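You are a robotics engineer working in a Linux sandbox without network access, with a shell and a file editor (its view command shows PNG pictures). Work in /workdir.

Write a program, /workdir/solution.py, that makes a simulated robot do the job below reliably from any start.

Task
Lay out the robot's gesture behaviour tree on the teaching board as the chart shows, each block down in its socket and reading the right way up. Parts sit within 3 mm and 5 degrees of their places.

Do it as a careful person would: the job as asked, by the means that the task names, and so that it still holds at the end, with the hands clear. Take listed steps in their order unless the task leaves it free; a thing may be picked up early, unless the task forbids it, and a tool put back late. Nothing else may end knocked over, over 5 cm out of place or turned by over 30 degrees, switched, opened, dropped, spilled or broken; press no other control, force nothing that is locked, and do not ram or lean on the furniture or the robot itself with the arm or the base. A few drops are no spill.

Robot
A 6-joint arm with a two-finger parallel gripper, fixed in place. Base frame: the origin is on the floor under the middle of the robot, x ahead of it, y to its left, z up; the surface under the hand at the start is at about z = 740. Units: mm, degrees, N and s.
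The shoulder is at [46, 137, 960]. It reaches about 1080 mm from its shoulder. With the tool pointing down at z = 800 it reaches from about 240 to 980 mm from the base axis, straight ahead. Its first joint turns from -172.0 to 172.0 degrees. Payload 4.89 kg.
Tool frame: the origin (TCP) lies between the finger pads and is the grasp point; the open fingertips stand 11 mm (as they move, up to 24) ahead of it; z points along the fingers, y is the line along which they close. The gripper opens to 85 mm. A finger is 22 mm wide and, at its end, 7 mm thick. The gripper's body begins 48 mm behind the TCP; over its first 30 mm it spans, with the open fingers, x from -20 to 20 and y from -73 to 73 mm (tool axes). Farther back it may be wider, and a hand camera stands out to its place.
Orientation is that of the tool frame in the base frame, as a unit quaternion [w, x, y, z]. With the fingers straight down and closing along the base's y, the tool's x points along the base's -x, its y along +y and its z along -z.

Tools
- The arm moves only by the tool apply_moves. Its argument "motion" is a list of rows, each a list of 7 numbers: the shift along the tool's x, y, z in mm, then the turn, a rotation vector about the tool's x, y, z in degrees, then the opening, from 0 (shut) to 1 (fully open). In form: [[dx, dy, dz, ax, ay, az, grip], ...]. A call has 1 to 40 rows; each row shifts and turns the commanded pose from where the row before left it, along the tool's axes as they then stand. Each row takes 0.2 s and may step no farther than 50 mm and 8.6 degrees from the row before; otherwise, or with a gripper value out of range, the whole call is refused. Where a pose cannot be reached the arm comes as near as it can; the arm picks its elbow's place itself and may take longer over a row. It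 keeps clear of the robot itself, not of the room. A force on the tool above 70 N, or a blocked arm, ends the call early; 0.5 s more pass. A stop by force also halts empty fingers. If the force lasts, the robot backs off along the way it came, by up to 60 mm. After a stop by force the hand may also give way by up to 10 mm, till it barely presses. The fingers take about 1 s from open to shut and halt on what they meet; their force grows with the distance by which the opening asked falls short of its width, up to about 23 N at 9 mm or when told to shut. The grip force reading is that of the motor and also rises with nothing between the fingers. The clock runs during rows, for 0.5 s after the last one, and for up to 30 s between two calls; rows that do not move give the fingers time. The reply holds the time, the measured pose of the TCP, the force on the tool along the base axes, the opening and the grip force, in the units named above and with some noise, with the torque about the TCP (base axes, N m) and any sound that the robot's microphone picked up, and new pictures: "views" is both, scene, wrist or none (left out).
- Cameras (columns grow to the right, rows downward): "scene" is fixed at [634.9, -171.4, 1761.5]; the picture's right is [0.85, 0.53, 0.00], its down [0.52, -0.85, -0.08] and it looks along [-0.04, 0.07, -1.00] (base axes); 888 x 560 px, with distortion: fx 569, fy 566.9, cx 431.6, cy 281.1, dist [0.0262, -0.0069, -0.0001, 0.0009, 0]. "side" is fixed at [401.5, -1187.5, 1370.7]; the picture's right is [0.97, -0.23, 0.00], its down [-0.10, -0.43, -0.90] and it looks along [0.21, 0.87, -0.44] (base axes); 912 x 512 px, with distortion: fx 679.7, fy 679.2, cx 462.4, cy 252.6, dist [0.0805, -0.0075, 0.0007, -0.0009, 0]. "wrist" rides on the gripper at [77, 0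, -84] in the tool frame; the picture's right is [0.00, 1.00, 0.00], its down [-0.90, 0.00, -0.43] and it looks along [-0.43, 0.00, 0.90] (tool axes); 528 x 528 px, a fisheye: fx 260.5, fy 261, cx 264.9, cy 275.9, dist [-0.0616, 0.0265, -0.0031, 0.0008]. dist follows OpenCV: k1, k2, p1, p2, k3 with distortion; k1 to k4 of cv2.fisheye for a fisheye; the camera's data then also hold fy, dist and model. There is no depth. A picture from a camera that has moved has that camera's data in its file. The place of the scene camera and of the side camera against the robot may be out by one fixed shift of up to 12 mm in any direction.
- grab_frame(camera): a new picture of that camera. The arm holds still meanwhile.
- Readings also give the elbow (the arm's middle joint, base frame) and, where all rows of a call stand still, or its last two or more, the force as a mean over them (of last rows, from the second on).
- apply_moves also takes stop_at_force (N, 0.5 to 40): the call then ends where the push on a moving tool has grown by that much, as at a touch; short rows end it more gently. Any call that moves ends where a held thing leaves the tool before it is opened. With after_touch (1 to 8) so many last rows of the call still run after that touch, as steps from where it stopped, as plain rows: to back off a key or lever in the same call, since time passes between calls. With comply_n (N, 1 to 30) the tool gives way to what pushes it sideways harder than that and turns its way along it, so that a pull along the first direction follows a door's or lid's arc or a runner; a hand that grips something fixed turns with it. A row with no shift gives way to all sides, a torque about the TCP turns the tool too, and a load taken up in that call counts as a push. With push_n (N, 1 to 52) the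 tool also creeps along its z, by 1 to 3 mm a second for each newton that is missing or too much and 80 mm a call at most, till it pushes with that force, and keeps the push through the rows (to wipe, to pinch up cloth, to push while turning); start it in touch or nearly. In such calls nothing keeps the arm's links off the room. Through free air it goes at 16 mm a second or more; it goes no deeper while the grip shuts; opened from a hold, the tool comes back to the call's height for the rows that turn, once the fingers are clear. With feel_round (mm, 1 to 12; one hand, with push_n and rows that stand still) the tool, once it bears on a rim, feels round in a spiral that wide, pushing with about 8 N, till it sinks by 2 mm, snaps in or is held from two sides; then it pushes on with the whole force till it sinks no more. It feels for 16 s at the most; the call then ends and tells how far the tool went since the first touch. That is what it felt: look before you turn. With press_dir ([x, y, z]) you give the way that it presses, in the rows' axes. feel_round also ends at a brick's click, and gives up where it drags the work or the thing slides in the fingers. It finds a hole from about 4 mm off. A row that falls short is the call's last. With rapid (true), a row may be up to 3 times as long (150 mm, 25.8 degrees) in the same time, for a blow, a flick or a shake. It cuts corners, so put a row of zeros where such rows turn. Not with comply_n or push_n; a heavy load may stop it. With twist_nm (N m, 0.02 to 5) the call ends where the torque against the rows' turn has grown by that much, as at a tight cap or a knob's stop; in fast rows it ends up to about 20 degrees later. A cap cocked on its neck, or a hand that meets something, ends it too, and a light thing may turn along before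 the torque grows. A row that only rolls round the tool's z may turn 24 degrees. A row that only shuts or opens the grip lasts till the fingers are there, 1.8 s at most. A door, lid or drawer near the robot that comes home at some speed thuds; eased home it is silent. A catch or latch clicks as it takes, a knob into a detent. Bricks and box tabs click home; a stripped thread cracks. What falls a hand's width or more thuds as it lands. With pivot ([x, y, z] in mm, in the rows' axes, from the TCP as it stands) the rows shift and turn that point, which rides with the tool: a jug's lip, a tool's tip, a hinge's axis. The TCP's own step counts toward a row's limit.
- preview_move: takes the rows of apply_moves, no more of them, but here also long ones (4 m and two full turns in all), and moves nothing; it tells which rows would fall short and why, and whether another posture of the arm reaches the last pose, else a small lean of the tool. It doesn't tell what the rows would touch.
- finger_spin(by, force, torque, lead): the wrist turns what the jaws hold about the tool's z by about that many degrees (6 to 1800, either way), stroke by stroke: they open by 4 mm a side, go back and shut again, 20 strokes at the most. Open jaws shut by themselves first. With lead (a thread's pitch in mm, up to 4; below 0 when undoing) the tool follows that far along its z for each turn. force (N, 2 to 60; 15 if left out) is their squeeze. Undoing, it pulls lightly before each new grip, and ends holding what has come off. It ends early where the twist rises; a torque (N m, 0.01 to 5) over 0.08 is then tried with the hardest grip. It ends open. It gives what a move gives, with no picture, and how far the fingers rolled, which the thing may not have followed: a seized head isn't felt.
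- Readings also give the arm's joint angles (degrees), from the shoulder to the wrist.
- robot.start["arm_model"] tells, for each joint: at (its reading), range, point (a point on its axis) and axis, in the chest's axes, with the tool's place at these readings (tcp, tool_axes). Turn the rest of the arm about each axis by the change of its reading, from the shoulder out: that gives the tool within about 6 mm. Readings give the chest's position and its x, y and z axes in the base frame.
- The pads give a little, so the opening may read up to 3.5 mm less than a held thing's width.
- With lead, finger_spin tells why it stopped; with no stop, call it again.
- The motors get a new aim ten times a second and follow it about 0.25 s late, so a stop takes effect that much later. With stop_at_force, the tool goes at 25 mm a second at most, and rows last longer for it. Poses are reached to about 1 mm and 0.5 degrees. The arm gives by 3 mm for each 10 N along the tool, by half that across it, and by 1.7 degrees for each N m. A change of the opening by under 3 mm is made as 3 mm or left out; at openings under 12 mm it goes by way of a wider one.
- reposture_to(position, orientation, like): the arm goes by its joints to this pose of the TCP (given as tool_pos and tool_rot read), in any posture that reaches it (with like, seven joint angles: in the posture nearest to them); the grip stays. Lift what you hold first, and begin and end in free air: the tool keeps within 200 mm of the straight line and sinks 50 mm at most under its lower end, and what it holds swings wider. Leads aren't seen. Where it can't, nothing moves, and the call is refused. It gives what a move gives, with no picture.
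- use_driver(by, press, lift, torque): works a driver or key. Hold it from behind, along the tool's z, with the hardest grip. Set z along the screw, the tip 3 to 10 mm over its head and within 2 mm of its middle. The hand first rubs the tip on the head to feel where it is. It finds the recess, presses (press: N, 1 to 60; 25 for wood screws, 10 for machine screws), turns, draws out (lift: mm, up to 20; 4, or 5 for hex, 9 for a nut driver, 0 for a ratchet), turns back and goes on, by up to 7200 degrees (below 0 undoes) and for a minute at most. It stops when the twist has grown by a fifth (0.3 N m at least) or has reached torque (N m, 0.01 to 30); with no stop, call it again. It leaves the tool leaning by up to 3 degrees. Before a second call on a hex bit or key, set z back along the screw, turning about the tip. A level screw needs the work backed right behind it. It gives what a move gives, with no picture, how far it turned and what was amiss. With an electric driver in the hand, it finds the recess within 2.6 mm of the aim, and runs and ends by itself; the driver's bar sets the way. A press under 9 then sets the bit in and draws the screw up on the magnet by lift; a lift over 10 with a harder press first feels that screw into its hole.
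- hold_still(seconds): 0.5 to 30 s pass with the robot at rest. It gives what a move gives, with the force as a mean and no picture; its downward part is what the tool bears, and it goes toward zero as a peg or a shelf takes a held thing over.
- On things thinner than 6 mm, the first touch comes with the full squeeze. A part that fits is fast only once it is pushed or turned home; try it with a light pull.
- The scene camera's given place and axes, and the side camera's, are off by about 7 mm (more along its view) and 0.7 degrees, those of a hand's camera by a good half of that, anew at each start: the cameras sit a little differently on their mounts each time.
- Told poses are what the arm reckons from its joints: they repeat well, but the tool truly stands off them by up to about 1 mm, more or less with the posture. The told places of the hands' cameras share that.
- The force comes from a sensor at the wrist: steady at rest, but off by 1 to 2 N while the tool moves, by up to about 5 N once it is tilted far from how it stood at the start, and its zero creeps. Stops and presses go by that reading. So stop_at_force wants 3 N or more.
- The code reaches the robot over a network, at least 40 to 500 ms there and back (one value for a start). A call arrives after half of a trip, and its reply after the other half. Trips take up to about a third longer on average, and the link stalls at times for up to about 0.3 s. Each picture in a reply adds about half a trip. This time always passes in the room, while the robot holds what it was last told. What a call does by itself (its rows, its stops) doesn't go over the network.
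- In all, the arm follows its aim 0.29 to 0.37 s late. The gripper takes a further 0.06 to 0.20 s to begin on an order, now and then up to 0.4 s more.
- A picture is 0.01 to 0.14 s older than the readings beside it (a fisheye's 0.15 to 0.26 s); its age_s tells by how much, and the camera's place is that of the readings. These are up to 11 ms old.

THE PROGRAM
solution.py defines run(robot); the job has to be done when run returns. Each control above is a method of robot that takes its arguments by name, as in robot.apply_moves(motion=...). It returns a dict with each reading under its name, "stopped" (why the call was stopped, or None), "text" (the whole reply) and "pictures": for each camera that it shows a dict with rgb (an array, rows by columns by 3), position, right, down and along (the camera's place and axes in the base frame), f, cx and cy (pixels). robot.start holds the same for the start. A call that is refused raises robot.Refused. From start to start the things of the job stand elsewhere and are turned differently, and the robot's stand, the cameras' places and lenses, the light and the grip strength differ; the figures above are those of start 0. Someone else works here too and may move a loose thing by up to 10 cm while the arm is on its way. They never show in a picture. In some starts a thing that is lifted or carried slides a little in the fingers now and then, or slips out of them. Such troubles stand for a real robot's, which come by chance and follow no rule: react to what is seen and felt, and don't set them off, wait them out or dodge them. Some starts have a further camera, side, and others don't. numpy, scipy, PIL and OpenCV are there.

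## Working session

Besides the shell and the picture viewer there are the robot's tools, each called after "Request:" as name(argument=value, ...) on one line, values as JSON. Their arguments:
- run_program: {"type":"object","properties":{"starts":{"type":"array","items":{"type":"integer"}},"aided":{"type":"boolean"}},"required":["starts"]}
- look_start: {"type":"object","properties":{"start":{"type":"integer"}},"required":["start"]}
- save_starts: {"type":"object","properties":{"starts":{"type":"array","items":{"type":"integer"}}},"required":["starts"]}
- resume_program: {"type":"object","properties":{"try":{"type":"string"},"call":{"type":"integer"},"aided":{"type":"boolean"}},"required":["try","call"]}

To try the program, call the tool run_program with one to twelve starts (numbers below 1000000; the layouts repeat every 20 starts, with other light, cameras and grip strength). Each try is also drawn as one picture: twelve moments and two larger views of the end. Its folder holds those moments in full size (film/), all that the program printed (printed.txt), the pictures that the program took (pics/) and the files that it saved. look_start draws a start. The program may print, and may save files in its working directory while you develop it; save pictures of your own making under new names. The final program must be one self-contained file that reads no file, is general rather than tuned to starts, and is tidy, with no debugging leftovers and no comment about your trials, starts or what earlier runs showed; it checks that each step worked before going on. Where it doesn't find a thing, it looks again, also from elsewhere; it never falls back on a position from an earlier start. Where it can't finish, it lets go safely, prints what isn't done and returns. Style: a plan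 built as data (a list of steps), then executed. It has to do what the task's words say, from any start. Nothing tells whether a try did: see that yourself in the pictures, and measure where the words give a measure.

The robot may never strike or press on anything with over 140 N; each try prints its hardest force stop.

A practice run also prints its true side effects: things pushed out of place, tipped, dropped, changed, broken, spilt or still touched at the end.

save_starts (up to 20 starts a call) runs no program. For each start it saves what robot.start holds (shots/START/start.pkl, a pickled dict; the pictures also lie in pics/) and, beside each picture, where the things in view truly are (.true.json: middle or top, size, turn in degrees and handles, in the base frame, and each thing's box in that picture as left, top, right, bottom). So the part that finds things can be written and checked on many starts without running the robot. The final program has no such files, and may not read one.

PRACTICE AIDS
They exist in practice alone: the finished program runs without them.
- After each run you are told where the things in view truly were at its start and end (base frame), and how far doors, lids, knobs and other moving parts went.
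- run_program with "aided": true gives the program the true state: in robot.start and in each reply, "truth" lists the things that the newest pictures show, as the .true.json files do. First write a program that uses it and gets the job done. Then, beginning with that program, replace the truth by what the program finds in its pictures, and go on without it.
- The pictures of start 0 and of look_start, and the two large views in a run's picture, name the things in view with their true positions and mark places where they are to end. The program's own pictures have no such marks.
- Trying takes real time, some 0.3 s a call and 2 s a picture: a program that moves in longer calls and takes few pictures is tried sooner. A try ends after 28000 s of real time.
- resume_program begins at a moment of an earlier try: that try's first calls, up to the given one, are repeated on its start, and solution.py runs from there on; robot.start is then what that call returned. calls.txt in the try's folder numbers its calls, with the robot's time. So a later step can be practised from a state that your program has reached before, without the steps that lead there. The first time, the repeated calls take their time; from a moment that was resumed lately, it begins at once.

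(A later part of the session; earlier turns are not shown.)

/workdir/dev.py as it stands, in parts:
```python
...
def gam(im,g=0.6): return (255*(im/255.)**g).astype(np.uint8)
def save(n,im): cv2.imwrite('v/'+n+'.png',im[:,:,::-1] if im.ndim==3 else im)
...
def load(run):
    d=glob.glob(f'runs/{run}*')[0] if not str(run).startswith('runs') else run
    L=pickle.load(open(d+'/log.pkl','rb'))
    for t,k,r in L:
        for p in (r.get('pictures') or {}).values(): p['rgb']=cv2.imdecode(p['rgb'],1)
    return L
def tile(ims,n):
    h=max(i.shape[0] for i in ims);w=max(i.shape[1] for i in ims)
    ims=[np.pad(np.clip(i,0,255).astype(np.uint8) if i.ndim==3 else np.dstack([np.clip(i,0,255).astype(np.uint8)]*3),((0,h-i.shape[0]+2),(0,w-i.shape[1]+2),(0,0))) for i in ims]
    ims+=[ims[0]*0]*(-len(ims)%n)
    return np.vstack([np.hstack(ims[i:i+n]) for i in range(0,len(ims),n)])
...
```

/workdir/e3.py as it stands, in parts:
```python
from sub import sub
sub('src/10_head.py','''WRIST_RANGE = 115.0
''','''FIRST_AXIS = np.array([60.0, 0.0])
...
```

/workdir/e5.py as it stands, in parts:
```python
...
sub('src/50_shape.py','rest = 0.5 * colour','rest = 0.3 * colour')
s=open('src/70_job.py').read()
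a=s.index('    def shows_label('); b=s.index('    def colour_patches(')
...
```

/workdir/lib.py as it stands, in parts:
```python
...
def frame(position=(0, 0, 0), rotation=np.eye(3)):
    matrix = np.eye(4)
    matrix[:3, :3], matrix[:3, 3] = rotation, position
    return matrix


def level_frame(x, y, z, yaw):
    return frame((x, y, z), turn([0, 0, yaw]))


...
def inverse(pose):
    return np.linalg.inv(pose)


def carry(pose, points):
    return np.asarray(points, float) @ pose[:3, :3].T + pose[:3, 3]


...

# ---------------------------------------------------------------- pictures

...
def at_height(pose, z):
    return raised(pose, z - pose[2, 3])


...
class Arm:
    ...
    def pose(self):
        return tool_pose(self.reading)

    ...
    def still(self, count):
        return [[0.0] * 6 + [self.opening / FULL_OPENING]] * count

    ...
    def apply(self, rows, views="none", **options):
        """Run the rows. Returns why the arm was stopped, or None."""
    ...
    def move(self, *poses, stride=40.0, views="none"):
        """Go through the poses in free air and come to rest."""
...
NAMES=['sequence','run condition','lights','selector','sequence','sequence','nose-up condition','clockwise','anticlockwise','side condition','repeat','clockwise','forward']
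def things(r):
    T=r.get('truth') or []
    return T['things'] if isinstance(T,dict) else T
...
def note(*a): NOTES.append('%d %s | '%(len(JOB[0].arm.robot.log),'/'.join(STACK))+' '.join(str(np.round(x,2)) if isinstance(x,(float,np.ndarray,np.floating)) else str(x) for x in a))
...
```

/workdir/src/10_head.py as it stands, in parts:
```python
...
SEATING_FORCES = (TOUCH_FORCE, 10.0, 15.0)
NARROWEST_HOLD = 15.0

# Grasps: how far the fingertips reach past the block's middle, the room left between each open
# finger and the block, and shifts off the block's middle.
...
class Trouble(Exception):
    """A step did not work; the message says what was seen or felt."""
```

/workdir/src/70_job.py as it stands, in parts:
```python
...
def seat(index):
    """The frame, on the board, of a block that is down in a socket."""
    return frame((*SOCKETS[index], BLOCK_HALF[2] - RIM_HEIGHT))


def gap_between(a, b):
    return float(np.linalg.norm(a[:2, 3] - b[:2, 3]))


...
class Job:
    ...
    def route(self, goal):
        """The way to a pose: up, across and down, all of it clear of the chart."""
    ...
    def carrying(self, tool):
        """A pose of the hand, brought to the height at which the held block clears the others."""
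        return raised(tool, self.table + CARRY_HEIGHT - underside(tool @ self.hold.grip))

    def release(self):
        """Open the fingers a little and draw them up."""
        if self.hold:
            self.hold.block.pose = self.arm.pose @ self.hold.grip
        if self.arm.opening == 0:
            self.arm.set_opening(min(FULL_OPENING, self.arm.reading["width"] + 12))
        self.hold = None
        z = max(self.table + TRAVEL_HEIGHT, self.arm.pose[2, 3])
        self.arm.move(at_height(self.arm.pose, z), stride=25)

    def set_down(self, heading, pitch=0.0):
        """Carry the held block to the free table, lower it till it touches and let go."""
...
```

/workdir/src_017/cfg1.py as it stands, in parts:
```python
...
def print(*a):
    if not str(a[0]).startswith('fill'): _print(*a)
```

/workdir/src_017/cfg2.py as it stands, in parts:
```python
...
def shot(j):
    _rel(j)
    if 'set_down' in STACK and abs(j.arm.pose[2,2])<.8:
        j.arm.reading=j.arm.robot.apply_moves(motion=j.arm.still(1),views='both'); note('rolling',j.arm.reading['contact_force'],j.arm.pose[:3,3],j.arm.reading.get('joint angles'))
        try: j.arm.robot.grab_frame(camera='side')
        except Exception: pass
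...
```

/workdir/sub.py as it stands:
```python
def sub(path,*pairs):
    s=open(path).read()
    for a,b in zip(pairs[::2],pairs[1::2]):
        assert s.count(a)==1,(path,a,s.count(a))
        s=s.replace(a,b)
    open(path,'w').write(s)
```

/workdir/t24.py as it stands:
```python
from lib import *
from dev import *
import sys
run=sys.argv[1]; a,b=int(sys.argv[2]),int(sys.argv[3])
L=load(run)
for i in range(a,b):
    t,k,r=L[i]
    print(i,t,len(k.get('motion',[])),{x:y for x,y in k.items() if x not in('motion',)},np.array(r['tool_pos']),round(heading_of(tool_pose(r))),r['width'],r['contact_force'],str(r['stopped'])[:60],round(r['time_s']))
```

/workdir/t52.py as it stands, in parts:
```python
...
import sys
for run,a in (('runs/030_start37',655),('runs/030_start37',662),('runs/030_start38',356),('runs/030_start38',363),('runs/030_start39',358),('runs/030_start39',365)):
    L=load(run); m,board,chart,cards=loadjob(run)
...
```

View /workdir/v/a.png

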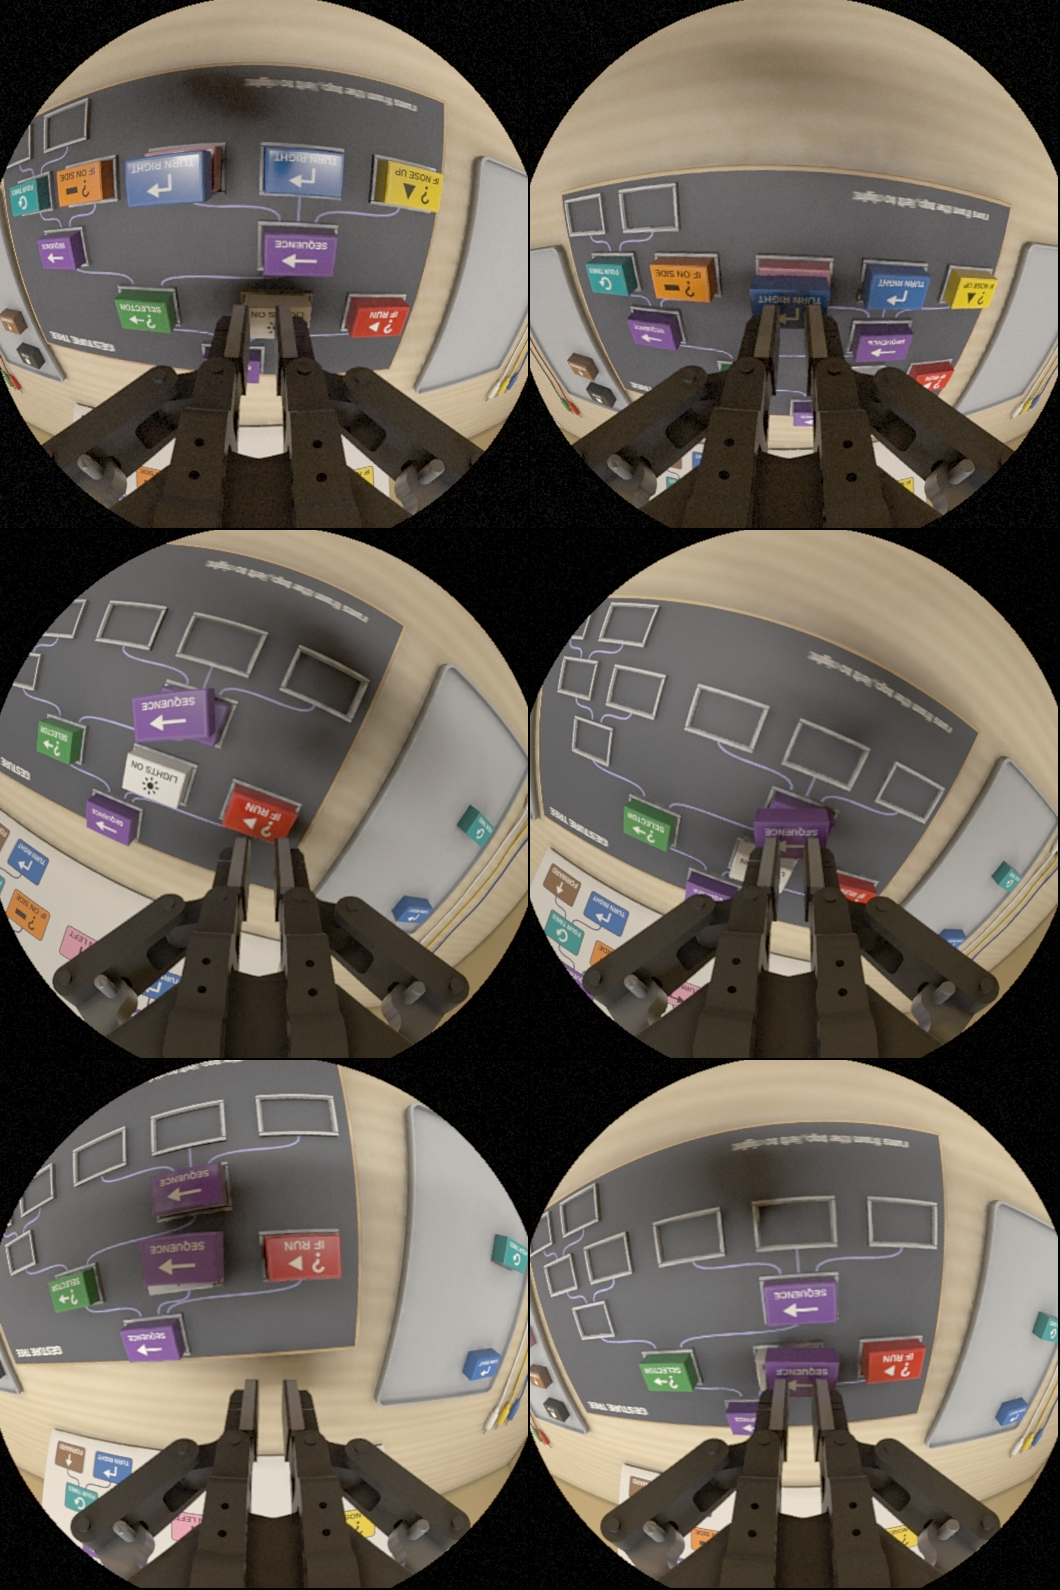

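```bash
cd /workdir; python t24.py 030_start38 846 866 | cut -c1-220; python t24.py 030_start39 600 640 | cut -c1-200; python - <<'E'
from lib import *
from dev import *
L=load('runs/030_start38')
for i in range(852,860): print(i,L[i][2].get('joint angles'),L[i][2]['text'][-260:].replace('\n',' | '))
L=load('runs/030_start39')
ims=[gam(L[i][2]['pictures']['wrist']['rgb']) for i in (602,603,607,608)]
save('a',tile(ims,2))
for t in things(L[603][2]):
    if t['name'].endswith('block'): print(t['name'],t['centre'],t['yaw'],t['tilt'])
E
```

```text
846 free_hand/park/set_down/release 2 {'views': 'none'} [ 365.2 -268.7  765.9] 1 52.0 [-0.6, -0.6, 0.6] None 2397
847 free_hand/park/set_down/release 5 {'views': 'none'} [ 365.3 -268.5  824.2] 1 52.0 [-0.5, -0.4, -0.1] None 2398
848 free_hand/release 2 {'views': 'none'} [ 365.3 -268.5  824.1] 1 52.0 [-0.2, -0.2, -0.4] None 2400
849 fill4/examine 6 {'views': 'wrist'} [ 431.5 -222.7  823.9] 1 52.0 [-1.2, -0.8, 0.2] None 2402
850 fill4/examine 6 {'views': 'wrist'} [ 363.3 -267.4  824.6] 1 52.0 [0.0, -0.5, 0.0] None 2404
851 fill4/pick 4 {'views': 'none'} [ 363.4 -269.   825.1] 1 56.0 [-0.3, -0.3, 0.1] None 2407
852 fill4/pick 14 {'views': 'none', 'stop_at_force': 5.0} [ 364.  -269.3  769.8] 1 56.0 [-0.8, -0.7, 0.6] None 2410
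853 fill4/pick 2 {'views': 'wrist'} [ 364.  -269.3  770. ] 1 40.0 [-0.9, -0.6, 1.1] None 2412
854 fill4/pick 5 {'views': 'none'} [ 363.6 -269.   813.6] 1 40.0 [-0.3, -0.5, -0.4] None 2414
855 fill4/insert4/aim4 9 {'views': 'wrist'} [ 579.2 -185.2  812.6] 1 40.0 [-1.1, -0.8, 0.2] None 2416
856 fill4/insert4 4 {'views': 'none'} [ 579.7 -186.1  801.5] 1 40.0 [-3.0, 1.4, 22.2] None 2418
857 free_hand 3 {'views': 'none'} [ 578.8 -185.6  804.4] 1 40.0 [-0.5, -0.8, 0.0] None 2420
858 free_hand/release 2 {'views': 'none'} [ 578.8 -185.7  804.4] 1 52.0 [-0.5, -0.9, 0.3] None 2421
859 free_hand/release 3 {'views': 'none'} [ 579.4 -185.9  824.9] 1 52.0 [-0.2, -0.7, -0.7] None 2422
860 fill4/examine 7 {'views': 'wrist'} [ 646.8 -140.9  824.4] 1 52.0 [-0.7, -1.1, 0.5] None 2425
861 fill4/examine 15 {'views': 'wrist'} [ 622.8 -117.3  824.3] 91 52.0 [-0.4, -1.0, 0.6] None 2429
862 fill4/examine 5 {'views': 'wrist'} [577.8 -96.8 824.2] 91 52.0 [0.0, -0.7, 0.5] None 2431
863 free_hand/release 2 {'views': 'none'} [577.7 -96.8 824.2] 91 52.0 [-0.2, -0.8, 0.3] None 2433
864 fill4/search/study 17 {'views': 'wrist'} [ 639.4 -186.3  868.3] 1 52.0 [-0.3, 0.3, -0.1] None 2437
865 fill4/search/study 5 {'views': 'wrist'} [ 588.1 -126.8  868. ] 1 52.0 [-0.2, -0.8, 0.4] None 2439
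600 fill10/search/study 8 {'views': 'wrist'} [701.3 -76.5 869.1] 2 12.1 [-0.3, 0.8, -0.6] None 1789
601 fill10/examine 18 {'views': 'wrist'} [555.8  74.6 825. ] 97 12.1 [-0.7, 1.0, -0.3] None 1794
602 fill10/examine 7 {'views': 'wrist'} [644.5  85.3 825.7] 97 12.1 [-0.2, 1.2, -0.9] None 1797
603 fill10/examine 16 {'views': 'wrist'} [608.   15.9 825.2] 6 12.1 [-0.3, 1.1, -0.3] None 1802
604 fill10/pick 5 {'views': 'none'} [618.2  16.1 824.7] 5 44.8 [-0.5, 0.8, -0.3] None 1806
605 fill10/pick 10 {'views': 'none', 'stop_at_force': 5.0} [618.3  16.1 805.1] 5 44.8 [-0.8, 0.9, 0.9] stopped in row 7: the force on the tool changed by as much a 1808
606 free_hand/release 3 {'views': 'none'} [618.1  16.1 824.6] 5 44.8 [-0.3, 0.8, -0.7] None 1810
607 fill10/examine 5 {'views': 'wrist'} [676.1  66.5 824.6] 5 44.8 [0.0, -0.2, -0.5] None 1812
608 fill10/examine 6 {'views': 'wrist'} [611.   16.3 824.4] 4 44.8 [-0.3, 0.6, -0.2] None 1814
609 fill10/pick 3 {'views': 'none'} [618.6  16.9 825.2] 5 44.8 [-0.2, 0.4, -0.5] None 1817
610 fill10/pick 10 {'views': 'none', 'stop_at_force': 5.0} [618.9  17.1 804.9] 5 44.8 [-1.3, 0.6, 0.8] stopped in row 6: the force on the tool changed by as much a 1819
611 free_hand/release 3 {'views': 'none'} [617.9  16.2 824.5] 5 44.8 [0.0, 0.8, -0.3] None 1821
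612 fill10/examine 5 {'views': 'wrist'} [676.1  67.  824.5] 5 44.8 [-0.5, 0.7, -0.4] None 1823
613 fill10/examine 15 {'views': 'wrist'} [610.4  15.2 824.5] 94 44.8 [0.3, 0.9, 0.2] None 1828
614 fill10/pick 15 {'views': 'none'} [606.5  15.1 824.7] 6 44.8 [-0.7, 1.0, -0.4] None 1833
615 fill10/pick 10 {'views': 'none', 'stop_at_force': 5.0} [607.   15.3 793.7] 5 44.8 [-0.6, 1.3, -0.6] stopped in row 9: the force on the tool changed by as much a 1835
616 free_hand/release 4 {'views': 'none'} [606.9  15.  824.4] 5 44.8 [0.0, 0.4, -0.6] None 1837
617 fill10/examine 15 {'views': 'wrist'} [561.1  79.4 824.6] 96 44.8 [-0.1, 0.1, -0.7] None 1841
618 fill10/examine 6 {'views': 'wrist'} [650.9  88.  824.4] 95 44.8 [-0.5, 1.0, -0.3] None 1844
619 fill10/examine 6 {'views': 'wrist'} [607.8  15.8 824.5] 96 44.8 [0.6, 1.1, -0.7] None 1847
620 fill10/pick 4 {'views': 'none'} [613.9  -2.3 824.4] 95 44.8 [-0.2, 0.5, 0.3] None 1850
621 fill10/pick 10 {'views': 'none', 'stop_at_force': 5.0} [613.7  -1.7 794.2] 95 43.2 [-0.7, 0.8, 1.5] stopped in row 9: the force on the tool changed by as much a 1852
622 free_hand/release 4 {'views': 'none'} [613.4  -1.7 824.2] 96 42.8 [-0.2, 0.7, -0.8] None 1854
623 fill10/examine 15 {'views': 'wrist'} [674.9  67.4 824.3] 6 42.8 [0.0, 0.3, 0.2] None 1858
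624 fill10/examine 15 {'views': 'wrist'} [610.4  15.6 824.1] 94 42.8 [0.2, 0.6, -0.8] None 1863
625 fill10/pick 15 {'views': 'none'} [618.1  16.4 824.1] 6 45.5 [-1.1, 1.0, 0.1] None 1868
626 fill10/pick 10 {'views': 'none', 'stop_at_force': 5.0} [618.3  16.6 805.2] 6 45.5 [-0.5, 1.2, 0.8] stopped in row 6: the force on the tool changed by as much a 1870
627 free_hand/release 3 {'views': 'none'} [617.9  16.7 824.4] 6 45.5 [-0.3, 1.0, -0.7] None 1872
628 fill10/examine 15 {'views': 'wrist'} [561.   79.7 824.2] 96 45.5 [0.0, 0.4, -0.2] None 1876
629 fill10/examine 6 {'views': 'wrist'} [650.4  88.3 824.6] 96 45.5 [0.0, 0.6, -0.4] None 1878
630 fill10/examine 6 {'views': 'wrist'} [608.2  16.5 825. ] 96 45.5 [-0.4, 1.3, -0.6] None 1881
631 fill10/pick 5 {'views': 'none'} [613.7  -2.  824.4] 95 32.8 [-0.8, 1.1, -1.1] None 1885
632 fill10/pick 10 {'views': 'none', 'stop_at_force': 5.0} [613.6  -1.4 795.3] 95 32.8 [-0.3, 0.5, 1.0] stopped in row 9: the force on the tool changed by as much a 1887
633 free_hand/release 4 {'views': 'none'} [613.3  -1.8 824.9] 95 32.8 [0.1, 1.1, -0.9] None 1889
634 fill10/examine 16 {'views': 'wrist'} [676.2  66.6 825.5] 5 32.8 [-0.8, 1.0, -0.3] None 1893
635 fill10/examine 16 {'views': 'wrist'} [610.7  16.  824.4] 95 32.8 [-0.1, 1.0, -0.4] None 1898
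636 fill10/pick 15 {'views': 'none'} [615.1  15.9 824.5] 5 55.6 [-0.6, 1.6, -0.4] None 1904
637 fill10/pick 10 {'views': 'none', 'stop_at_force': 5.0} [615.4  16.  808.1] 6 55.6 [-0.8, 0.9, -1.1] stopped in row 6: the force on the tool changed by as much a 1906
638 free_hand/release 3 {'views': 'none'} [615.4  15.8 825.3] 6 55.6 [-0.6, 1.4, -0.4] None 1907
639 fill11/examine 15 {'views': 'wrist'} [ 743.  -399.9  825.7] -3 55.6 [-0.4, 1.0, -0.3] None 1911
852 [-60.8, 16.3, 0.0, 138.8, 154.8, 90.0, -61.7] _force: 0.1 | joint angles: [-60.8, 16.3, 0.0, 138.8, 154.8, 90.0, -61.7] | elbow: [124.0, -101.1, 1368.1] | joints allow a turn about the tool's z of: [230.0, -110.0] | chest position: [0.1, -0.1, 960.1] | chest axes: [[1.0, 0.0, 0.0], [0.0, 1.0, 0.0], [0.0, 0.0, 1.0]]
853 [-60.8, 16.3, 0.0, 138.7, 154.7, 90.0, -61.7] force: 24.7 | joint angles: [-60.8, 16.3, 0.0, 138.7, 154.7, 90.0, -61.7] | elbow: [124.0, -101.1, 1368.1] | joints allow a turn about the tool's z of: [230.0, -110.0] | chest position: [0.1, -0.1, 960.1] | chest axes: [[1.0, 0.0, 0.0], [0.0, 1.0, 0.0], [0.0, 0.0, 1.0]]
854 [-60.8, 8.6, 0.0, 137.1, 145.5, 90.0, -61.7] er_force: 24.8 | joint angles: [-60.8, 8.6, 0.0, 137.1, 145.5, 90.0, -61.7] | elbow: [97.0, -52.1, 1380.0] | joints allow a turn about the tool's z of: [230.0, -110.0] | chest position: [0.1, -0.1, 960.1] | chest axes: [[1.0, 0.0, 0.0], [0.0, 1.0, 0.0], [0.0, 0.0, 1.0]]
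855 [-33.6, 24.2, 0.0, 114.0, 138.2, 90.3, -34.5] _force: 25.0 | joint angles: [-33.6, 24.2, 0.0, 114.0, 138.2, 90.3, -34.5] | elbow: [208.8, -90.8, 1348.1] | joints allow a turn about the tool's z of: [210.0, -140.0] | chest position: [0.1, -0.1, 960.1] | chest axes: [[1.0, 0.0, 0.0], [0.0, 1.0, 0.0], [0.0, 0.0, 1.0]]
856 [-33.6, 25.6, 0.0, 114.3, 139.9, 90.2, -34.6] int angles: [-33.6, 25.6, 0.0, 114.3, 139.9, 90.2, -34.6] | elbow: [216.8, -96.1, 1343.1] | joints allow a turn about the tool's z of: [210.0, -140.0] | chest position: [-0.3, -0.0, 960.1] | chest axes: [[1.0, 0.0, 0.0005], [0.0, 1.0, -0.0002], [-0.0005, 0.0002, 1.0]]
857 [-33.6, 25.2, 0.0, 114.3, 139.4, 90.3, -34.5] _force: 24.7 | joint angles: [-33.6, 25.2, 0.0, 114.3, 139.4, 90.3, -34.5] | elbow: [213.8, -93.9, 1344.9] | joints allow a turn about the tool's z of: [210.0, -140.0] | chest position: [0.1, -0.1, 960.1] | chest axes: [[1.0, 0.0, 0.0], [0.0, 1.0, 0.0], [0.0, 0.0, 1.0]]
858 [-33.8, 25.1, 0.0, 114.4, 139.4, 89.8, -34.8] r_force: 0.0 | joint angles: [-33.8, 25.1, 0.0, 114.4, 139.4, 89.8, -34.8] | elbow: [214.1, -94.9, 1344.9] | joints allow a turn about the tool's z of: [210.0, -140.0] | chest position: [0.1, -0.1, 960.1] | chest axes: [[1.0, 0.0, 0.0], [0.0, 1.0, 0.0], [0.0, 0.0, 1.0]]
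859 [-33.8, 22.9, 0.0, 113.6, 136.4, 89.8, -34.8] r_force: 0.1 | joint angles: [-33.8, 22.9, 0.0, 113.6, 136.4, 89.8, -34.8] | elbow: [201.0, -86.1, 1351.2] | joints allow a turn about the tool's z of: [210.0, -140.0] | chest position: [0.1, -0.1, 960.1] | chest axes: [[1.0, 0.0, 0.0], [0.0, 1.0, 0.0], [0.0, 0.0, 1.0]]
sequence block [597.0, -33.0, 763.0] -88.0 0
run condition block [640.0, 29.0, 763.0] -87.0 0
lights block [643.0, -41.0, 763.0] -88.0 0
selector block [647.0, -131.0, 763.0] -88.0 0
sequence block [635.0, -34.0, 781.0] -93.0 0
sequence block [688.0, -69.0, 763.0] -88.0 0
nose-up condition block [550.0, 30.0, 763.0] -88.0 0
clockwise block [673.0, -442.0, 753.0] -94.0 0
anticlockwise block [555.0, -100.0, 763.0] -87.0 0
side condition block [558.0, -170.0, 763.0] -88.0 0
repeat block [612.0, 15.0, 765.0] -85.0 13
clockwise block [552.0, -35.0, 763.0] -87.0 0
forward block [673.0, -370.0, 753.0] -93.0 0
```

View /workdir/v/a.png

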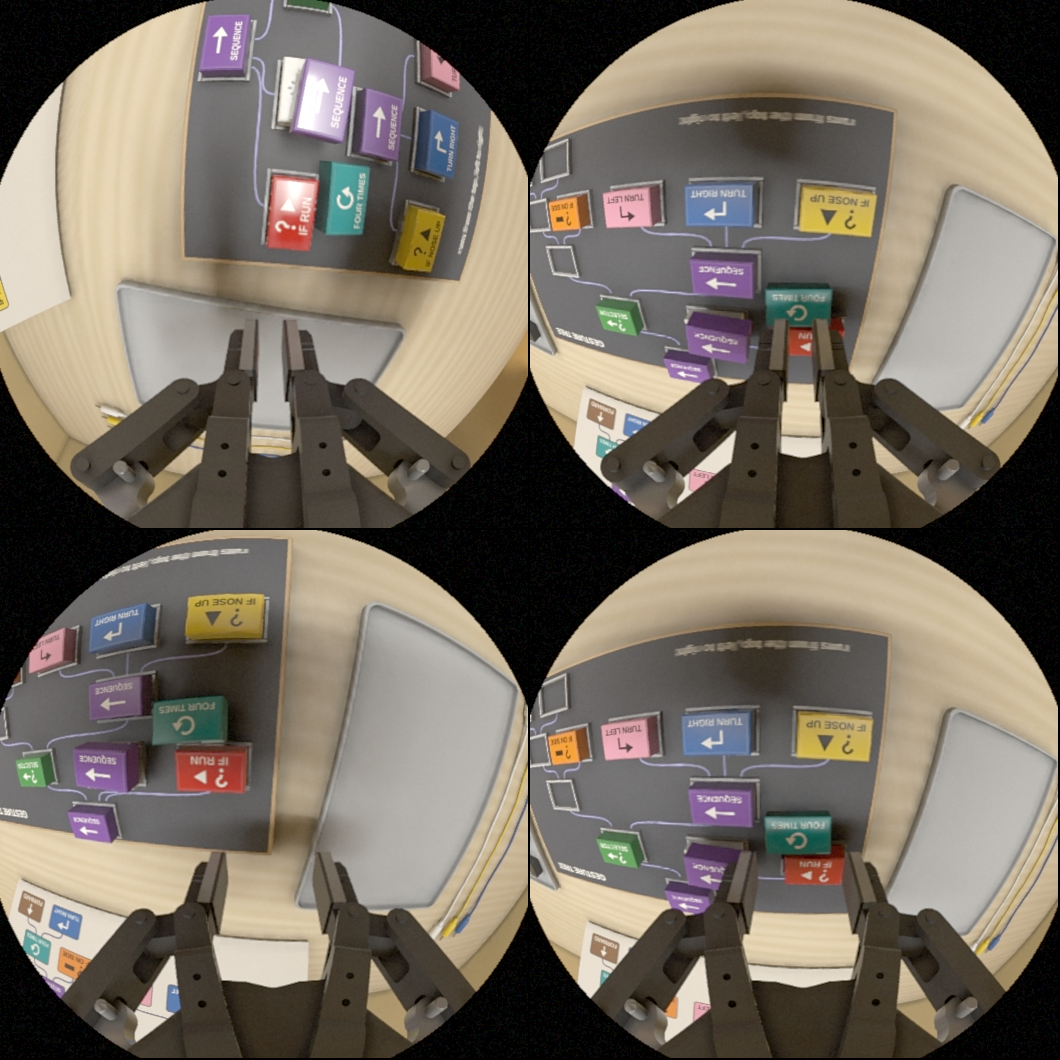

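```bash
cd /workdir; python - <<'E'
from sub import sub
sub('src/10_head.py','''NARROWEST_HOLD = 15.0
''','''NARROWEST_HOLD = 15.0
VIEWING_OPENING = 52.0
''')
sub('src/70_job.py','''        """Open the fingers a little and draw them up."""''','''        """Open the fingers a little and draw them up; then they part so as to hide no label."""''',
'''        self.arm.move(at_height(self.arm.pose, z), stride=25)
''','''        self.arm.move(at_height(self.arm.pose, z), stride=25)
        self.arm.opening = max(self.arm.opening, VIEWING_OPENING)
''')
E
cat > src/cfg4.py <<'E'

# ======== development only: drop blocks onto seated ones
DROPPED=set(); RNG=[None]
def drop(job,index):
    if RNG[0] is None: RNG[0]=np.random.default_rng(int(abs(job.arm.mount.sum())*1e4))
    rng=RNG[0]
    if index in DROPPED or index not in (2,4,5,8,11,12): return
    DROPPED.add(index); arm=job.arm
    under=rng.choice([b.socket for b in job.blocks if b.socket is not None])
    off=level_frame(rng.uniform(-12,12),rng.uniform(-7,7),0,rng.uniform(-25,25))
    arm.move(*job.route(job.carrying(job.board@seat(under)@off@inverse(job.hold.grip))))
    arm.apply([[0]*6+[.7]]*3); arm.apply(arm.still(3))
    arm.apply(arm.still(1),views='both')
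    T=[t for t in things(arm.reading) if t['name']==NAMES[index]+' block']
    T=[t for t in T if not any(gap_between(frame(t['centre']),b.pose)<4 and abs(t['centre'][2]-b.pose[2,3])<4 and b is not job.hold.block for b in job.blocks)]
    note('DROP',under,[(carry(inverse(job.board),t['centre']).round(),t['tilt'],t['yaw']) for t in T])
    raise Trouble('dropped on purpose')
HOOKS['pre_aim']=drop
_print=print
def print(*a):
    if 'on purpose' not in str(a[0]): _print(*a)
E
./mk.sh src/cfg4.py
```

```text
(no output)
```

Request:
run_program(starts=[41,44,46,57,59], aided=true)

```text
start 41: the program ran to its end; ended at 998 s after 391 calls; force stops 0; side effects: none; picture: runs/031_start41/film.png
truly, at the start (base frame, mm): teaching board middle [665.0, -100.0, 749.0], turned -91.0 degrees; sequence block middle [563.0, 150.0, 753.0], turned -89.0 degrees; run condition block middle [618.0, 150.0, 753.0], turned -88.0 degrees; lights block middle [673.0, 150.0, 753.0], turned -87.0 degrees; selector block middle [563.0, -442.0, 753.0], turned -87.0 degrees; sequence block middle [673.0, 222.0, 753.0], turned -95.0 degrees; sequence block middle [728.0, 150.0, 753.0], turned -90.0 degrees; nose-up condition block middle [618.0, -442.0, 753.0], turned -89.0 degrees; clockwise block middle [673.0, -442.0, 753.0], turned -93.0 degrees; anticlockwise block middle [618.0, -370.0, 753.0], turned -89.0 degrees; side condition block middle [563.0, -370.0, 753.0], turned -92.0 degrees; repeat block middle [618.0, 222.0, 753.0], turned -94.0 degrees; clockwise block middle [728.0, 222.0, 753.0], turned -85.0 degrees; forward block middle [673.0, -370.0, 753.0], turned -93.0 degrees; stop block middle [728.0, -370.0, 753.0], turned -94.0 degrees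; block tray middle [645.0, -406.0, 746.0], turned -90.0 degrees
truly, at the end (base frame, mm): teaching board middle [665.0, -100.0, 749.0], turned -91.0 degrees; sequence block middle [756.0, -60.0, 763.0], turned -90.0 degrees; run condition block middle [712.0, 40.0, 763.0], turned -91.0 degrees; lights block middle [711.0, -30.0, 763.0], turned -91.0 degrees; selector block middle [710.0, -120.0, 763.0], turned -91.0 degrees; sequence block middle [665.0, -190.0, 763.0], turned -91.0 degrees; sequence block middle [666.0, -19.0, 763.0], turned -90.0 degrees; nose-up condition block middle [622.0, 46.0, 763.0], turned -91.0 degrees; clockwise block middle [575.0, -179.0, 763.0], turned -90.0 degrees; anticlockwise block middle [621.0, -84.0, 763.0], turned -91.0 degrees; side condition block middle [620.0, -155.0, 763.0], turned -91.0 degrees; repeat block middle [619.0, -219.0, 763.0], turned -90.0 degrees; clockwise block middle [621.0, -20.0, 763.0], turned -91.0 degrees; forward block middle [574.0, -244.0, 763.0], turned -91.0 degrees; tree chart middle [917.0, -80.0, 873.0], turned -87.0 degrees; node tray middle [645.0, 186.0, 746.0], turned -90.0 degrees
fill socket 2: the fingers shut to 0 mm, not 40
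fill socket 12: stopped in row 17: the held thing left the tool; the commanded pose is now the measured one
All blocks are in their sockets.
TRUTH ok cpu 137

start 44: the program ran to its end; ended at 865 s after 328 calls; force stops 0; side effects: none; picture: runs/031_start44/film.png
truly, at the start (base frame, mm): teaching board middle [583.0, -150.0, 749.0], turned -91.0 degrees; sequence block middle [513.0, 100.0, 753.0], turned -89.0 degrees; run condition block middle [568.0, 100.0, 753.0], turned -88.0 degrees; lights block middle [623.0, 100.0, 753.0], turned -87.0 degrees; selector block middle [514.0, -489.0, 753.0], turned -87.0 degrees; sequence block middle [623.0, 172.0, 753.0], turned -95.0 degrees; sequence block middle [678.0, 100.0, 753.0], turned -90.0 degrees; nose-up condition block middle [569.0, -489.0, 753.0], turned -89.0 degrees; clockwise block middle [624.0, -490.0, 753.0], turned -94.0 degrees; anticlockwise block middle [569.0, -417.0, 753.0], turned -89.0 degrees; side condition block middle [514.0, -417.0, 753.0], turned -92.0 degrees; repeat block middle [568.0, 172.0, 753.0], turned -94.0 degrees; clockwise block middle [678.0, 172.0, 753.0], turned -85.0 degrees; forward block middle [624.0, -418.0, 753.0], turned -93.0 degrees; node tray middle [595.0, 136.0, 746.0], turned -90.0 degrees; tree chart middle [837.0, -147.0, 873.0], turned -91.0 degrees
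truly, at the end (base frame, mm): teaching board middle [583.0, -150.0, 749.0], turned -91.0 degrees; sequence block middle [674.0, -111.0, 763.0], turned -91.0 degrees; run condition block middle [630.0, -10.0, 763.0], turned -91.0 degrees; lights block middle [629.0, -81.0, 763.0], turned -91.0 degrees; selector block middle [628.0, -171.0, 763.0], turned -91.0 degrees; sequence block middle [581.0, -240.0, 763.0], turned -91.0 degrees; sequence block middle [585.0, -70.0, 763.0], turned -91.0 degrees; nose-up condition block middle [541.0, -4.0, 763.0], turned -91.0 degrees; clockwise block middle [492.0, -228.0, 763.0], turned -91.0 degrees; anticlockwise block middle [538.0, -133.0, 763.0], turned -91.0 degrees; side condition block middle [537.0, -203.0, 763.0], turned -91.0 degrees; repeat block middle [536.0, -268.0, 763.0], turned -91.0 degrees; clockwise block middle [540.0, -69.0, 763.0], turned -90.0 degrees; forward block middle [491.0, -293.0, 763.0], turned -91.0 degrees; tree chart middle [837.0, -147.0, 873.0], turned -91.0 degrees; node tray middle [595.0, 136.0, 746.0], turned -90.0 degrees
All blocks are in their sockets.
TRUTH ok cpu 98

start 46: the program ran to its end; ended at 819 s after 345 calls; force stops 0; side effects: none; picture: runs/031_start46/film.png
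truly, at the start (base frame, mm): teaching board middle [615.0, -64.0, 749.0], turned -94.0 degrees; sequence block middle [563.0, 200.0, 753.0], turned -89.0 degrees; run condition block middle [618.0, 200.0, 753.0], turned -88.0 degrees; lights block middle [673.0, 200.0, 753.0], turned -87.0 degrees; selector block middle [563.0, -392.0, 753.0], turned -87.0 degrees; sequence block middle [673.0, 272.0, 753.0], turned -95.0 degrees; sequence block middle [728.0, 200.0, 753.0], turned -90.0 degrees; nose-up condition block middle [618.0, -392.0, 753.0], turned -89.0 degrees; clockwise block middle [673.0, -392.0, 753.0], turned -94.0 degrees; anticlockwise block middle [618.0, -320.0, 753.0], turned -89.0 degrees; side condition block middle [563.0, -320.0, 753.0], turned -92.0 degrees; repeat block middle [618.0, 272.0, 753.0], turned -94.0 degrees; clockwise block middle [728.0, 272.0, 753.0], turned -86.0 degrees; forward block middle [673.0, -320.0, 753.0], turned -93.0 degrees; white jack plug middle [532.0, 361.0, 746.0], turned -90.0 degrees; yellow jack plug middle [532.0, 391.0, 746.0], turned -90.0 degrees
truly, at the end (base frame, mm): teaching board middle [615.0, -64.0, 749.0], turned -94.0 degrees; sequence block middle [708.0, -30.0, 763.0], turned -94.0 degrees; run condition block middle [670.0, 72.0, 763.0], turned -94.0 degrees; lights block middle [665.0, 3.0, 763.0], turned -94.0 degrees; selector block middle [659.0, -87.0, 763.0], turned -94.0 degrees; sequence block middle [609.0, -154.0, 763.0], turned -94.0 degrees; sequence block middle [621.0, 16.0, 763.0], turned -94.0 degrees; nose-up condition block middle [580.0, 84.0, 763.0], turned -94.0 degrees; clockwise block middle [576.0, 19.0, 763.0], turned -94.0 degrees; anticlockwise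 block middle [571.0, -46.0, 763.0], turned -94.0 degrees; side condition block middle [566.0, -115.0, 763.0], turned -94.0 degrees; repeat block middle [561.0, -180.0, 763.0], turned -94.0 degrees; clockwise block middle [520.0, -137.0, 763.0], turned -94.0 degrees; forward block middle [515.0, -202.0, 763.0], turned -94.0 degrees; node tray middle [645.0, 236.0, 746.0], turned -90.0 degrees; block tray middle [645.0, -356.0, 746.0], turned -90.0 degrees
fill socket 6: the block has to be set down and gripped anew
fill socket 6: the arm did not reach its goal
fill socket 6: stopped in row 7: the held thing left the tool; the commanded pose is now the measured one
All blocks are in their sockets.
TRUTH ok cpu 79

start 57: the program ran to its end; ended at 1121 s after 400 calls; force stops 0; side effects: none; picture: runs/031_start57/film.png
truly, at the start (base frame, mm): teaching board middle [544.0, -121.0, 749.0], turned -93.0 degrees; sequence block middle [513.0, 150.0, 753.0], turned -89.0 degrees; run condition block middle [568.0, 150.0, 753.0], turned -88.0 degrees; lights block middle [623.0, 150.0, 753.0], turned -87.0 degrees; selector block middle [513.0, -442.0, 753.0], turned -87.0 degrees; sequence block middle [623.0, 222.0, 753.0], turned -95.0 degrees; sequence block middle [678.0, 150.0, 753.0], turned -90.0 degrees; nose-up condition block middle [568.0, -442.0, 753.0], turned -89.0 degrees; clockwise block middle [623.0, -442.0, 753.0], turned -94.0 degrees; anticlockwise block middle [568.0, -370.0, 753.0], turned -89.0 degrees; side condition block middle [513.0, -370.0, 753.0], turned -92.0 degrees; repeat block middle [568.0, 222.0, 753.0], turned -94.0 degrees; clockwise block middle [678.0, 222.0, 753.0], turned -86.0 degrees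; forward block middle [623.0, -370.0, 753.0], turned -93.0 degrees; white jack plug middle [482.0, 311.0, 746.0], turned -90.0 degrees; yellow jack plug middle [482.0, 341.0, 746.0], turned -90.0 degrees
truly, at the end (base frame, mm): teaching board middle [544.0, -121.0, 749.0], turned -93.0 degrees; sequence block middle [636.0, -86.0, 763.0], turned -93.0 degrees; run condition block middle [596.0, 17.0, 763.0], turned -93.0 degrees; lights block middle [592.0, -54.0, 763.0], turned -93.0 degrees; selector block middle [588.0, -143.0, 763.0], turned -93.0 degrees; sequence block middle [539.0, -211.0, 763.0], turned -93.0 degrees; sequence block middle [547.0, -41.0, 763.0], turned -93.0 degrees; nose-up condition block middle [506.0, 25.0, 763.0], turned -93.0 degrees; clockwise block middle [503.0, -40.0, 763.0], turned -92.0 degrees; anticlockwise block middle [500.0, -104.0, 763.0], turned -93.0 degrees; side condition block middle [496.0, -174.0, 763.0], turned -93.0 degrees; repeat block middle [493.0, -239.0, 763.0], turned -93.0 degrees; clockwise block middle [450.0, -197.0, 763.0], turned -93.0 degrees; forward block middle [447.0, -261.0, 763.0], turned -93.0 degrees; block tray middle [595.0, -406.0, 746.0], turned -90.0 degrees; node tray middle [595.0, 186.0, 746.0], turned -90.0 degrees
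All blocks are in their sockets.
TRUTH ok cpu 178

start 59: the program ran to its end; ended at 859 s after 322 calls; force stops 0; side effects: none; picture: runs/031_start59/film.png
truly, at the start (base frame, mm): teaching board middle [601.0, -113.0, 749.0], turned -88.0 degrees; sequence block middle [563.0, 156.0, 753.0], turned -93.0 degrees; run condition block middle [617.0, 153.0, 753.0], turned -92.0 degrees; lights block middle [672.0, 150.0, 753.0], turned -90.0 degrees; selector block middle [563.0, -442.0, 753.0], turned -87.0 degrees; sequence block middle [677.0, 222.0, 753.0], turned -99.0 degrees; sequence block middle [727.0, 147.0, 753.0], turned -93.0 degrees; nose-up condition block middle [618.0, -442.0, 753.0], turned -89.0 degrees; clockwise block middle [673.0, -442.0, 753.0], turned -93.0 degrees; anticlockwise block middle [618.0, -370.0, 753.0], turned -89.0 degrees; side condition block middle [563.0, -370.0, 753.0], turned -92.0 degrees; repeat block middle [622.0, 225.0, 753.0], turned -97.0 degrees; clockwise block middle [732.0, 219.0, 753.0], turned -89.0 degrees; forward block middle [673.0, -370.0, 753.0], turned -93.0 degrees; block tray middle [645.0, -406.0, 746.0], turned -90.0 degrees; stop block middle [728.0, -370.0, 753.0], turned -94.0 degrees
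truly, at the end (base frame, mm): teaching board middle [601.0, -113.0, 749.0], turned -88.0 degrees; sequence block middle [598.0, -33.0, 763.0], turned -88.0 degrees; run condition block middle [640.0, 29.0, 763.0], turned -87.0 degrees; lights block middle [643.0, -41.0, 763.0], turned -88.0 degrees; selector block middle [646.0, -131.0, 763.0], turned -87.0 degrees; sequence block middle [605.0, -203.0, 763.0], turned -87.0 degrees; sequence block middle [689.0, -69.0, 763.0], turned -87.0 degrees; nose-up condition block middle [550.0, 30.0, 763.0], turned -88.0 degrees; clockwise block middle [514.0, -197.0, 763.0], turned -88.0 degrees; anticlockwise block middle [555.0, -100.0, 763.0], turned -87.0 degrees; side condition block middle [558.0, -169.0, 763.0], turned -88.0 degrees; repeat block middle [561.0, -234.0, 763.0], turned -88.0 degrees; clockwise block middle [553.0, -35.0, 763.0], turned -88.0 degrees; forward block middle [516.0, -261.0, 763.0], turned -87.0 degrees; block tray middle [645.0, -406.0, 746.0], turned -90.0 degrees; stop block middle [728.0, -370.0, 753.0], turned -94.0 degrees
fill socket 6: the two pictures of the block do not agree
All blocks are in their sockets.
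TRUTH ok cpu 86
```

```bash
cd /workdir; grep -h DROP runs/031*/txt.txt | cut -c1-140; echo; grep -v "| board\|| down" runs/031_start46/txt.txt | grep "fill5\|free_hand" | cut -c1-200 | head -50; echo;  grep -v "| board\|| down" runs/031_start59/txt.txt | grep "fill5" | cut -c1-200 | head -20
```

```text
64 fill2/insert2/aim2 | DROP 1 [(array([-190.,  123.,  -10.]), 180, -54.0)]
135 fill4/insert4/aim4 | DROP 1 [(array([-148.,  -20.,    7.]), 165, -92.0)]
205 fill5/insert5/aim5 | DROP 1 [(array([-135.,   41.,   22.]), 0, -79.0)]
260 fill8/insert8/aim8 | DROP 7 [(array([-98., -51.,  22.]), 0, -81.0)]
315 fill11/insert11/aim11 | DROP 7 [(array([-66., -47.,  22.]), 0, -103.0)]
355 fill12/insert12/aim12 | DROP 4 [(array([-91.,  -1.,  22.]), 0, -113.0)]
53 fill2/insert2/aim2 | DROP 1 [(array([-153.,   43.,   23.]), 0, -92.0)]
95 fill4/insert4/aim4 | DROP 2 [(array([-91.,  40.,  23.]), 0, -115.0)]
136 fill5/insert5/aim5 | DROP 1 [(array([-146.,  138.,   -6.]), 90, -108.0)]
208 fill8/insert8/aim8 | DROP 4 [(array([-71.,  11.,  23.]), 0, -80.0)]
263 fill11/insert11/aim11 | DROP 6 [(array([-119.,  -49.,   23.]), 0, -88.0)]
292 fill12/insert12/aim12 | DROP 0 [(array([-34.,  84.,  23.]), 0, -64.0)]
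56 fill2/insert2/aim2 | DROP 1 [(array([-126.,   47.,   22.]), 0, -99.0)]
98 fill4/insert4/aim4 | DROP 1 [(array([-122.,   41.,   22.]), 0, -83.0)]
127 fill5/insert5/aim5 | DROP 4 [(array([-99.,   2.,  22.]), 0, -105.0)]
224 fill8/insert8/aim8 | DROP 6 [(array([-133.,  -40.,   22.]), 0, -83.0)]
279 fill11/insert11/aim11 | DROP 5 [(array([70.,  8., 22.]), 0, -93.0)]
321 fill12/insert12/aim12 | DROP 3 [(array([ 8., 43., 22.]), 0, -93.0)]
53 fill2/insert2/aim2 | DROP 1 [(array([-138.,  107.,    4.]), 180, -102.0)]
140 fill4/insert4/aim4 | DROP 2 [(array([-87.,  46.,  22.]), 0, -95.0)]
181 fill5/insert5/aim5 | DROP 1 [(array([-130.,   -9.,    7.]), 90, -92.0)]
290 fill8/insert8/aim8 | DROP 4 [(array([-94.,   0.,  22.]), 0, -81.0)]
347 fill11/insert11/aim11 | DROP 9 [(array([ 45., -49.,  22.]), 0, -92.0)]
376 fill12/insert12/aim12 | DROP 2 [(array([-59.,  39.,  22.]), 0, -107.0)]
54 fill2/insert2/aim2 | DROP 0 [(array([-41.,  94.,  23.]), 0, -110.0)]
96 fill4/insert4/aim4 | DROP 0 [(array([-20.,  78.,  23.]), 0, -89.0)]
137 fill5/insert5/aim5 | DROP 4 [(array([-59.,   6.,  23.]), 0, -83.0)]
212 fill8/insert8/aim8 | DROP 3 [(array([17., 53., 23.]), 0, -88.0)]
269 fill11/insert11/aim11 | DROP 2 [(array([-62.,  42.,  23.]), 0, -99.0)]
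298 fill12/insert12/aim12 | DROP 7 [(array([-98., -37.,  23.]), 0, -97.0)]

119 fill5/examine | err [-0.3   0.21 -0.31] yaw -0.49 tilt 0.0 0 None 
127 fill5/insert5/aim5 | DROP 4 [(array([-99.,   2.,  22.]), 0, -105.0)]
127 fill5/insert5/aim5 | TROUBLE dropped on purpose
127 fill5/insert5 | TROUBLE dropped on purpose
127 fill5 | TROUBLE dropped on purpose
133 fill5/search/study | shape [-117.   11.] z 31.36 up [-0.5   0.04  0.87] ('sequence block', array([ 0.2,  0.6, -1.1]), 32)
145 fill5/search/study | shape [  -1. -215.] z 11.79 up [ 0.11  0.04 -0.99] ('sequence block', array([-0.5,  0.2,  2.4]), 0)
147 fill5/examine | err [ 0.62  0.39 -0.51] yaw 0.1 tilt 0.0 0 None 
151 fill5 | TROUBLE the block has to be set down and gripped anew
158 fill5/examine | TROUBLE the arm did not reach its goal
158 fill5 | TROUBLE the arm did not reach its goal
161 fill5/examine | err [-0.05  1.24  0.2 ] yaw -0.17 tilt 0.0 0 None 
166 fill5/insert5/aim5 | TROUBLE stopped in row 7: the held thing left the tool; the commanded pose is now the measured one
166 fill5/insert5 | TROUBLE stopped in row 7: the held thing left the tool; the commanded pose is now the measured one
166 fill5 | TROUBLE stopped in row 7: the held thing left the tool; the commanded pose is now the measured one
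172 fill5/search/study | shape [  26. -156.] z 10.68 up [ 0.07 -0.02 -1.  ] ('sequence block', array([ 0.6, -0.1,  1.2]), 0)
174 fill5/examine | err [ 0.05  0.19 -0.28] yaw 0.29 tilt 0.0 0 None 
179 fill5/insert5/aim5 | grip [ 0.   -0.03  0.85] [-0.69 -0.   -0.  ] lk 0.86 0.85 err [-0.74  0.58  0.66]
187 fill5/examine | err [-0.35 -0.15 -0.53] yaw -0.37 tilt 0.0 0 5 [ 0.17 -0.15 -0.1 ]

129 fill5/examine | err [-0.86 -0.64 -1.6 ] yaw 0.66 tilt 0.0 0 None 
137 fill5/insert5/aim5 | DROP 4 [(array([-59.,   6.,  23.]), 0, -83.0)]
137 fill5/insert5/aim5 | TROUBLE dropped on purpose
137 fill5/insert5 | TROUBLE dropped on purpose
137 fill5 | TROUBLE dropped on purpose
143 fill5/search/study | shape [-45.   7.] z 30.02 up [-0.55  0.02  0.84] ('sequence block', array([-0.2, -0.5, -3.3]), 35)
155 fill5/search/study | shape [  -4. -212.] z 10.08 up [ 0.04  0.03 -1.  ] ('sequence block', array([ 0. ,  0.3, -0.2]), 0)
157 fill5/examine | TROUBLE the two pictures of the block do not agree
157 fill5 | TROUBLE the two pictures of the block do not agree
162 fill5/search/study | shape [ -36. -166.] z 9.84 up [0.01 0.02 1.  ] ('sequence block', array([-0.5, -0. , -0.4]), 0)
164 fill5/examine | err [-0.5   0.31 -1.2 ] yaw 0.19 tilt 0.0 0 None 
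169 fill5/insert5/aim5 | grip [ 0.    0.05 -0.01] [ 0.15 -0.   -0.  ] lk 0.92 0.76 err [-1.09  0.54 -1.52]
175 fill5/examine | err [-1.34  0.3  -0.63] yaw -0.09 tilt 0.0 0 5 [0.12 0.01 0.65]
```

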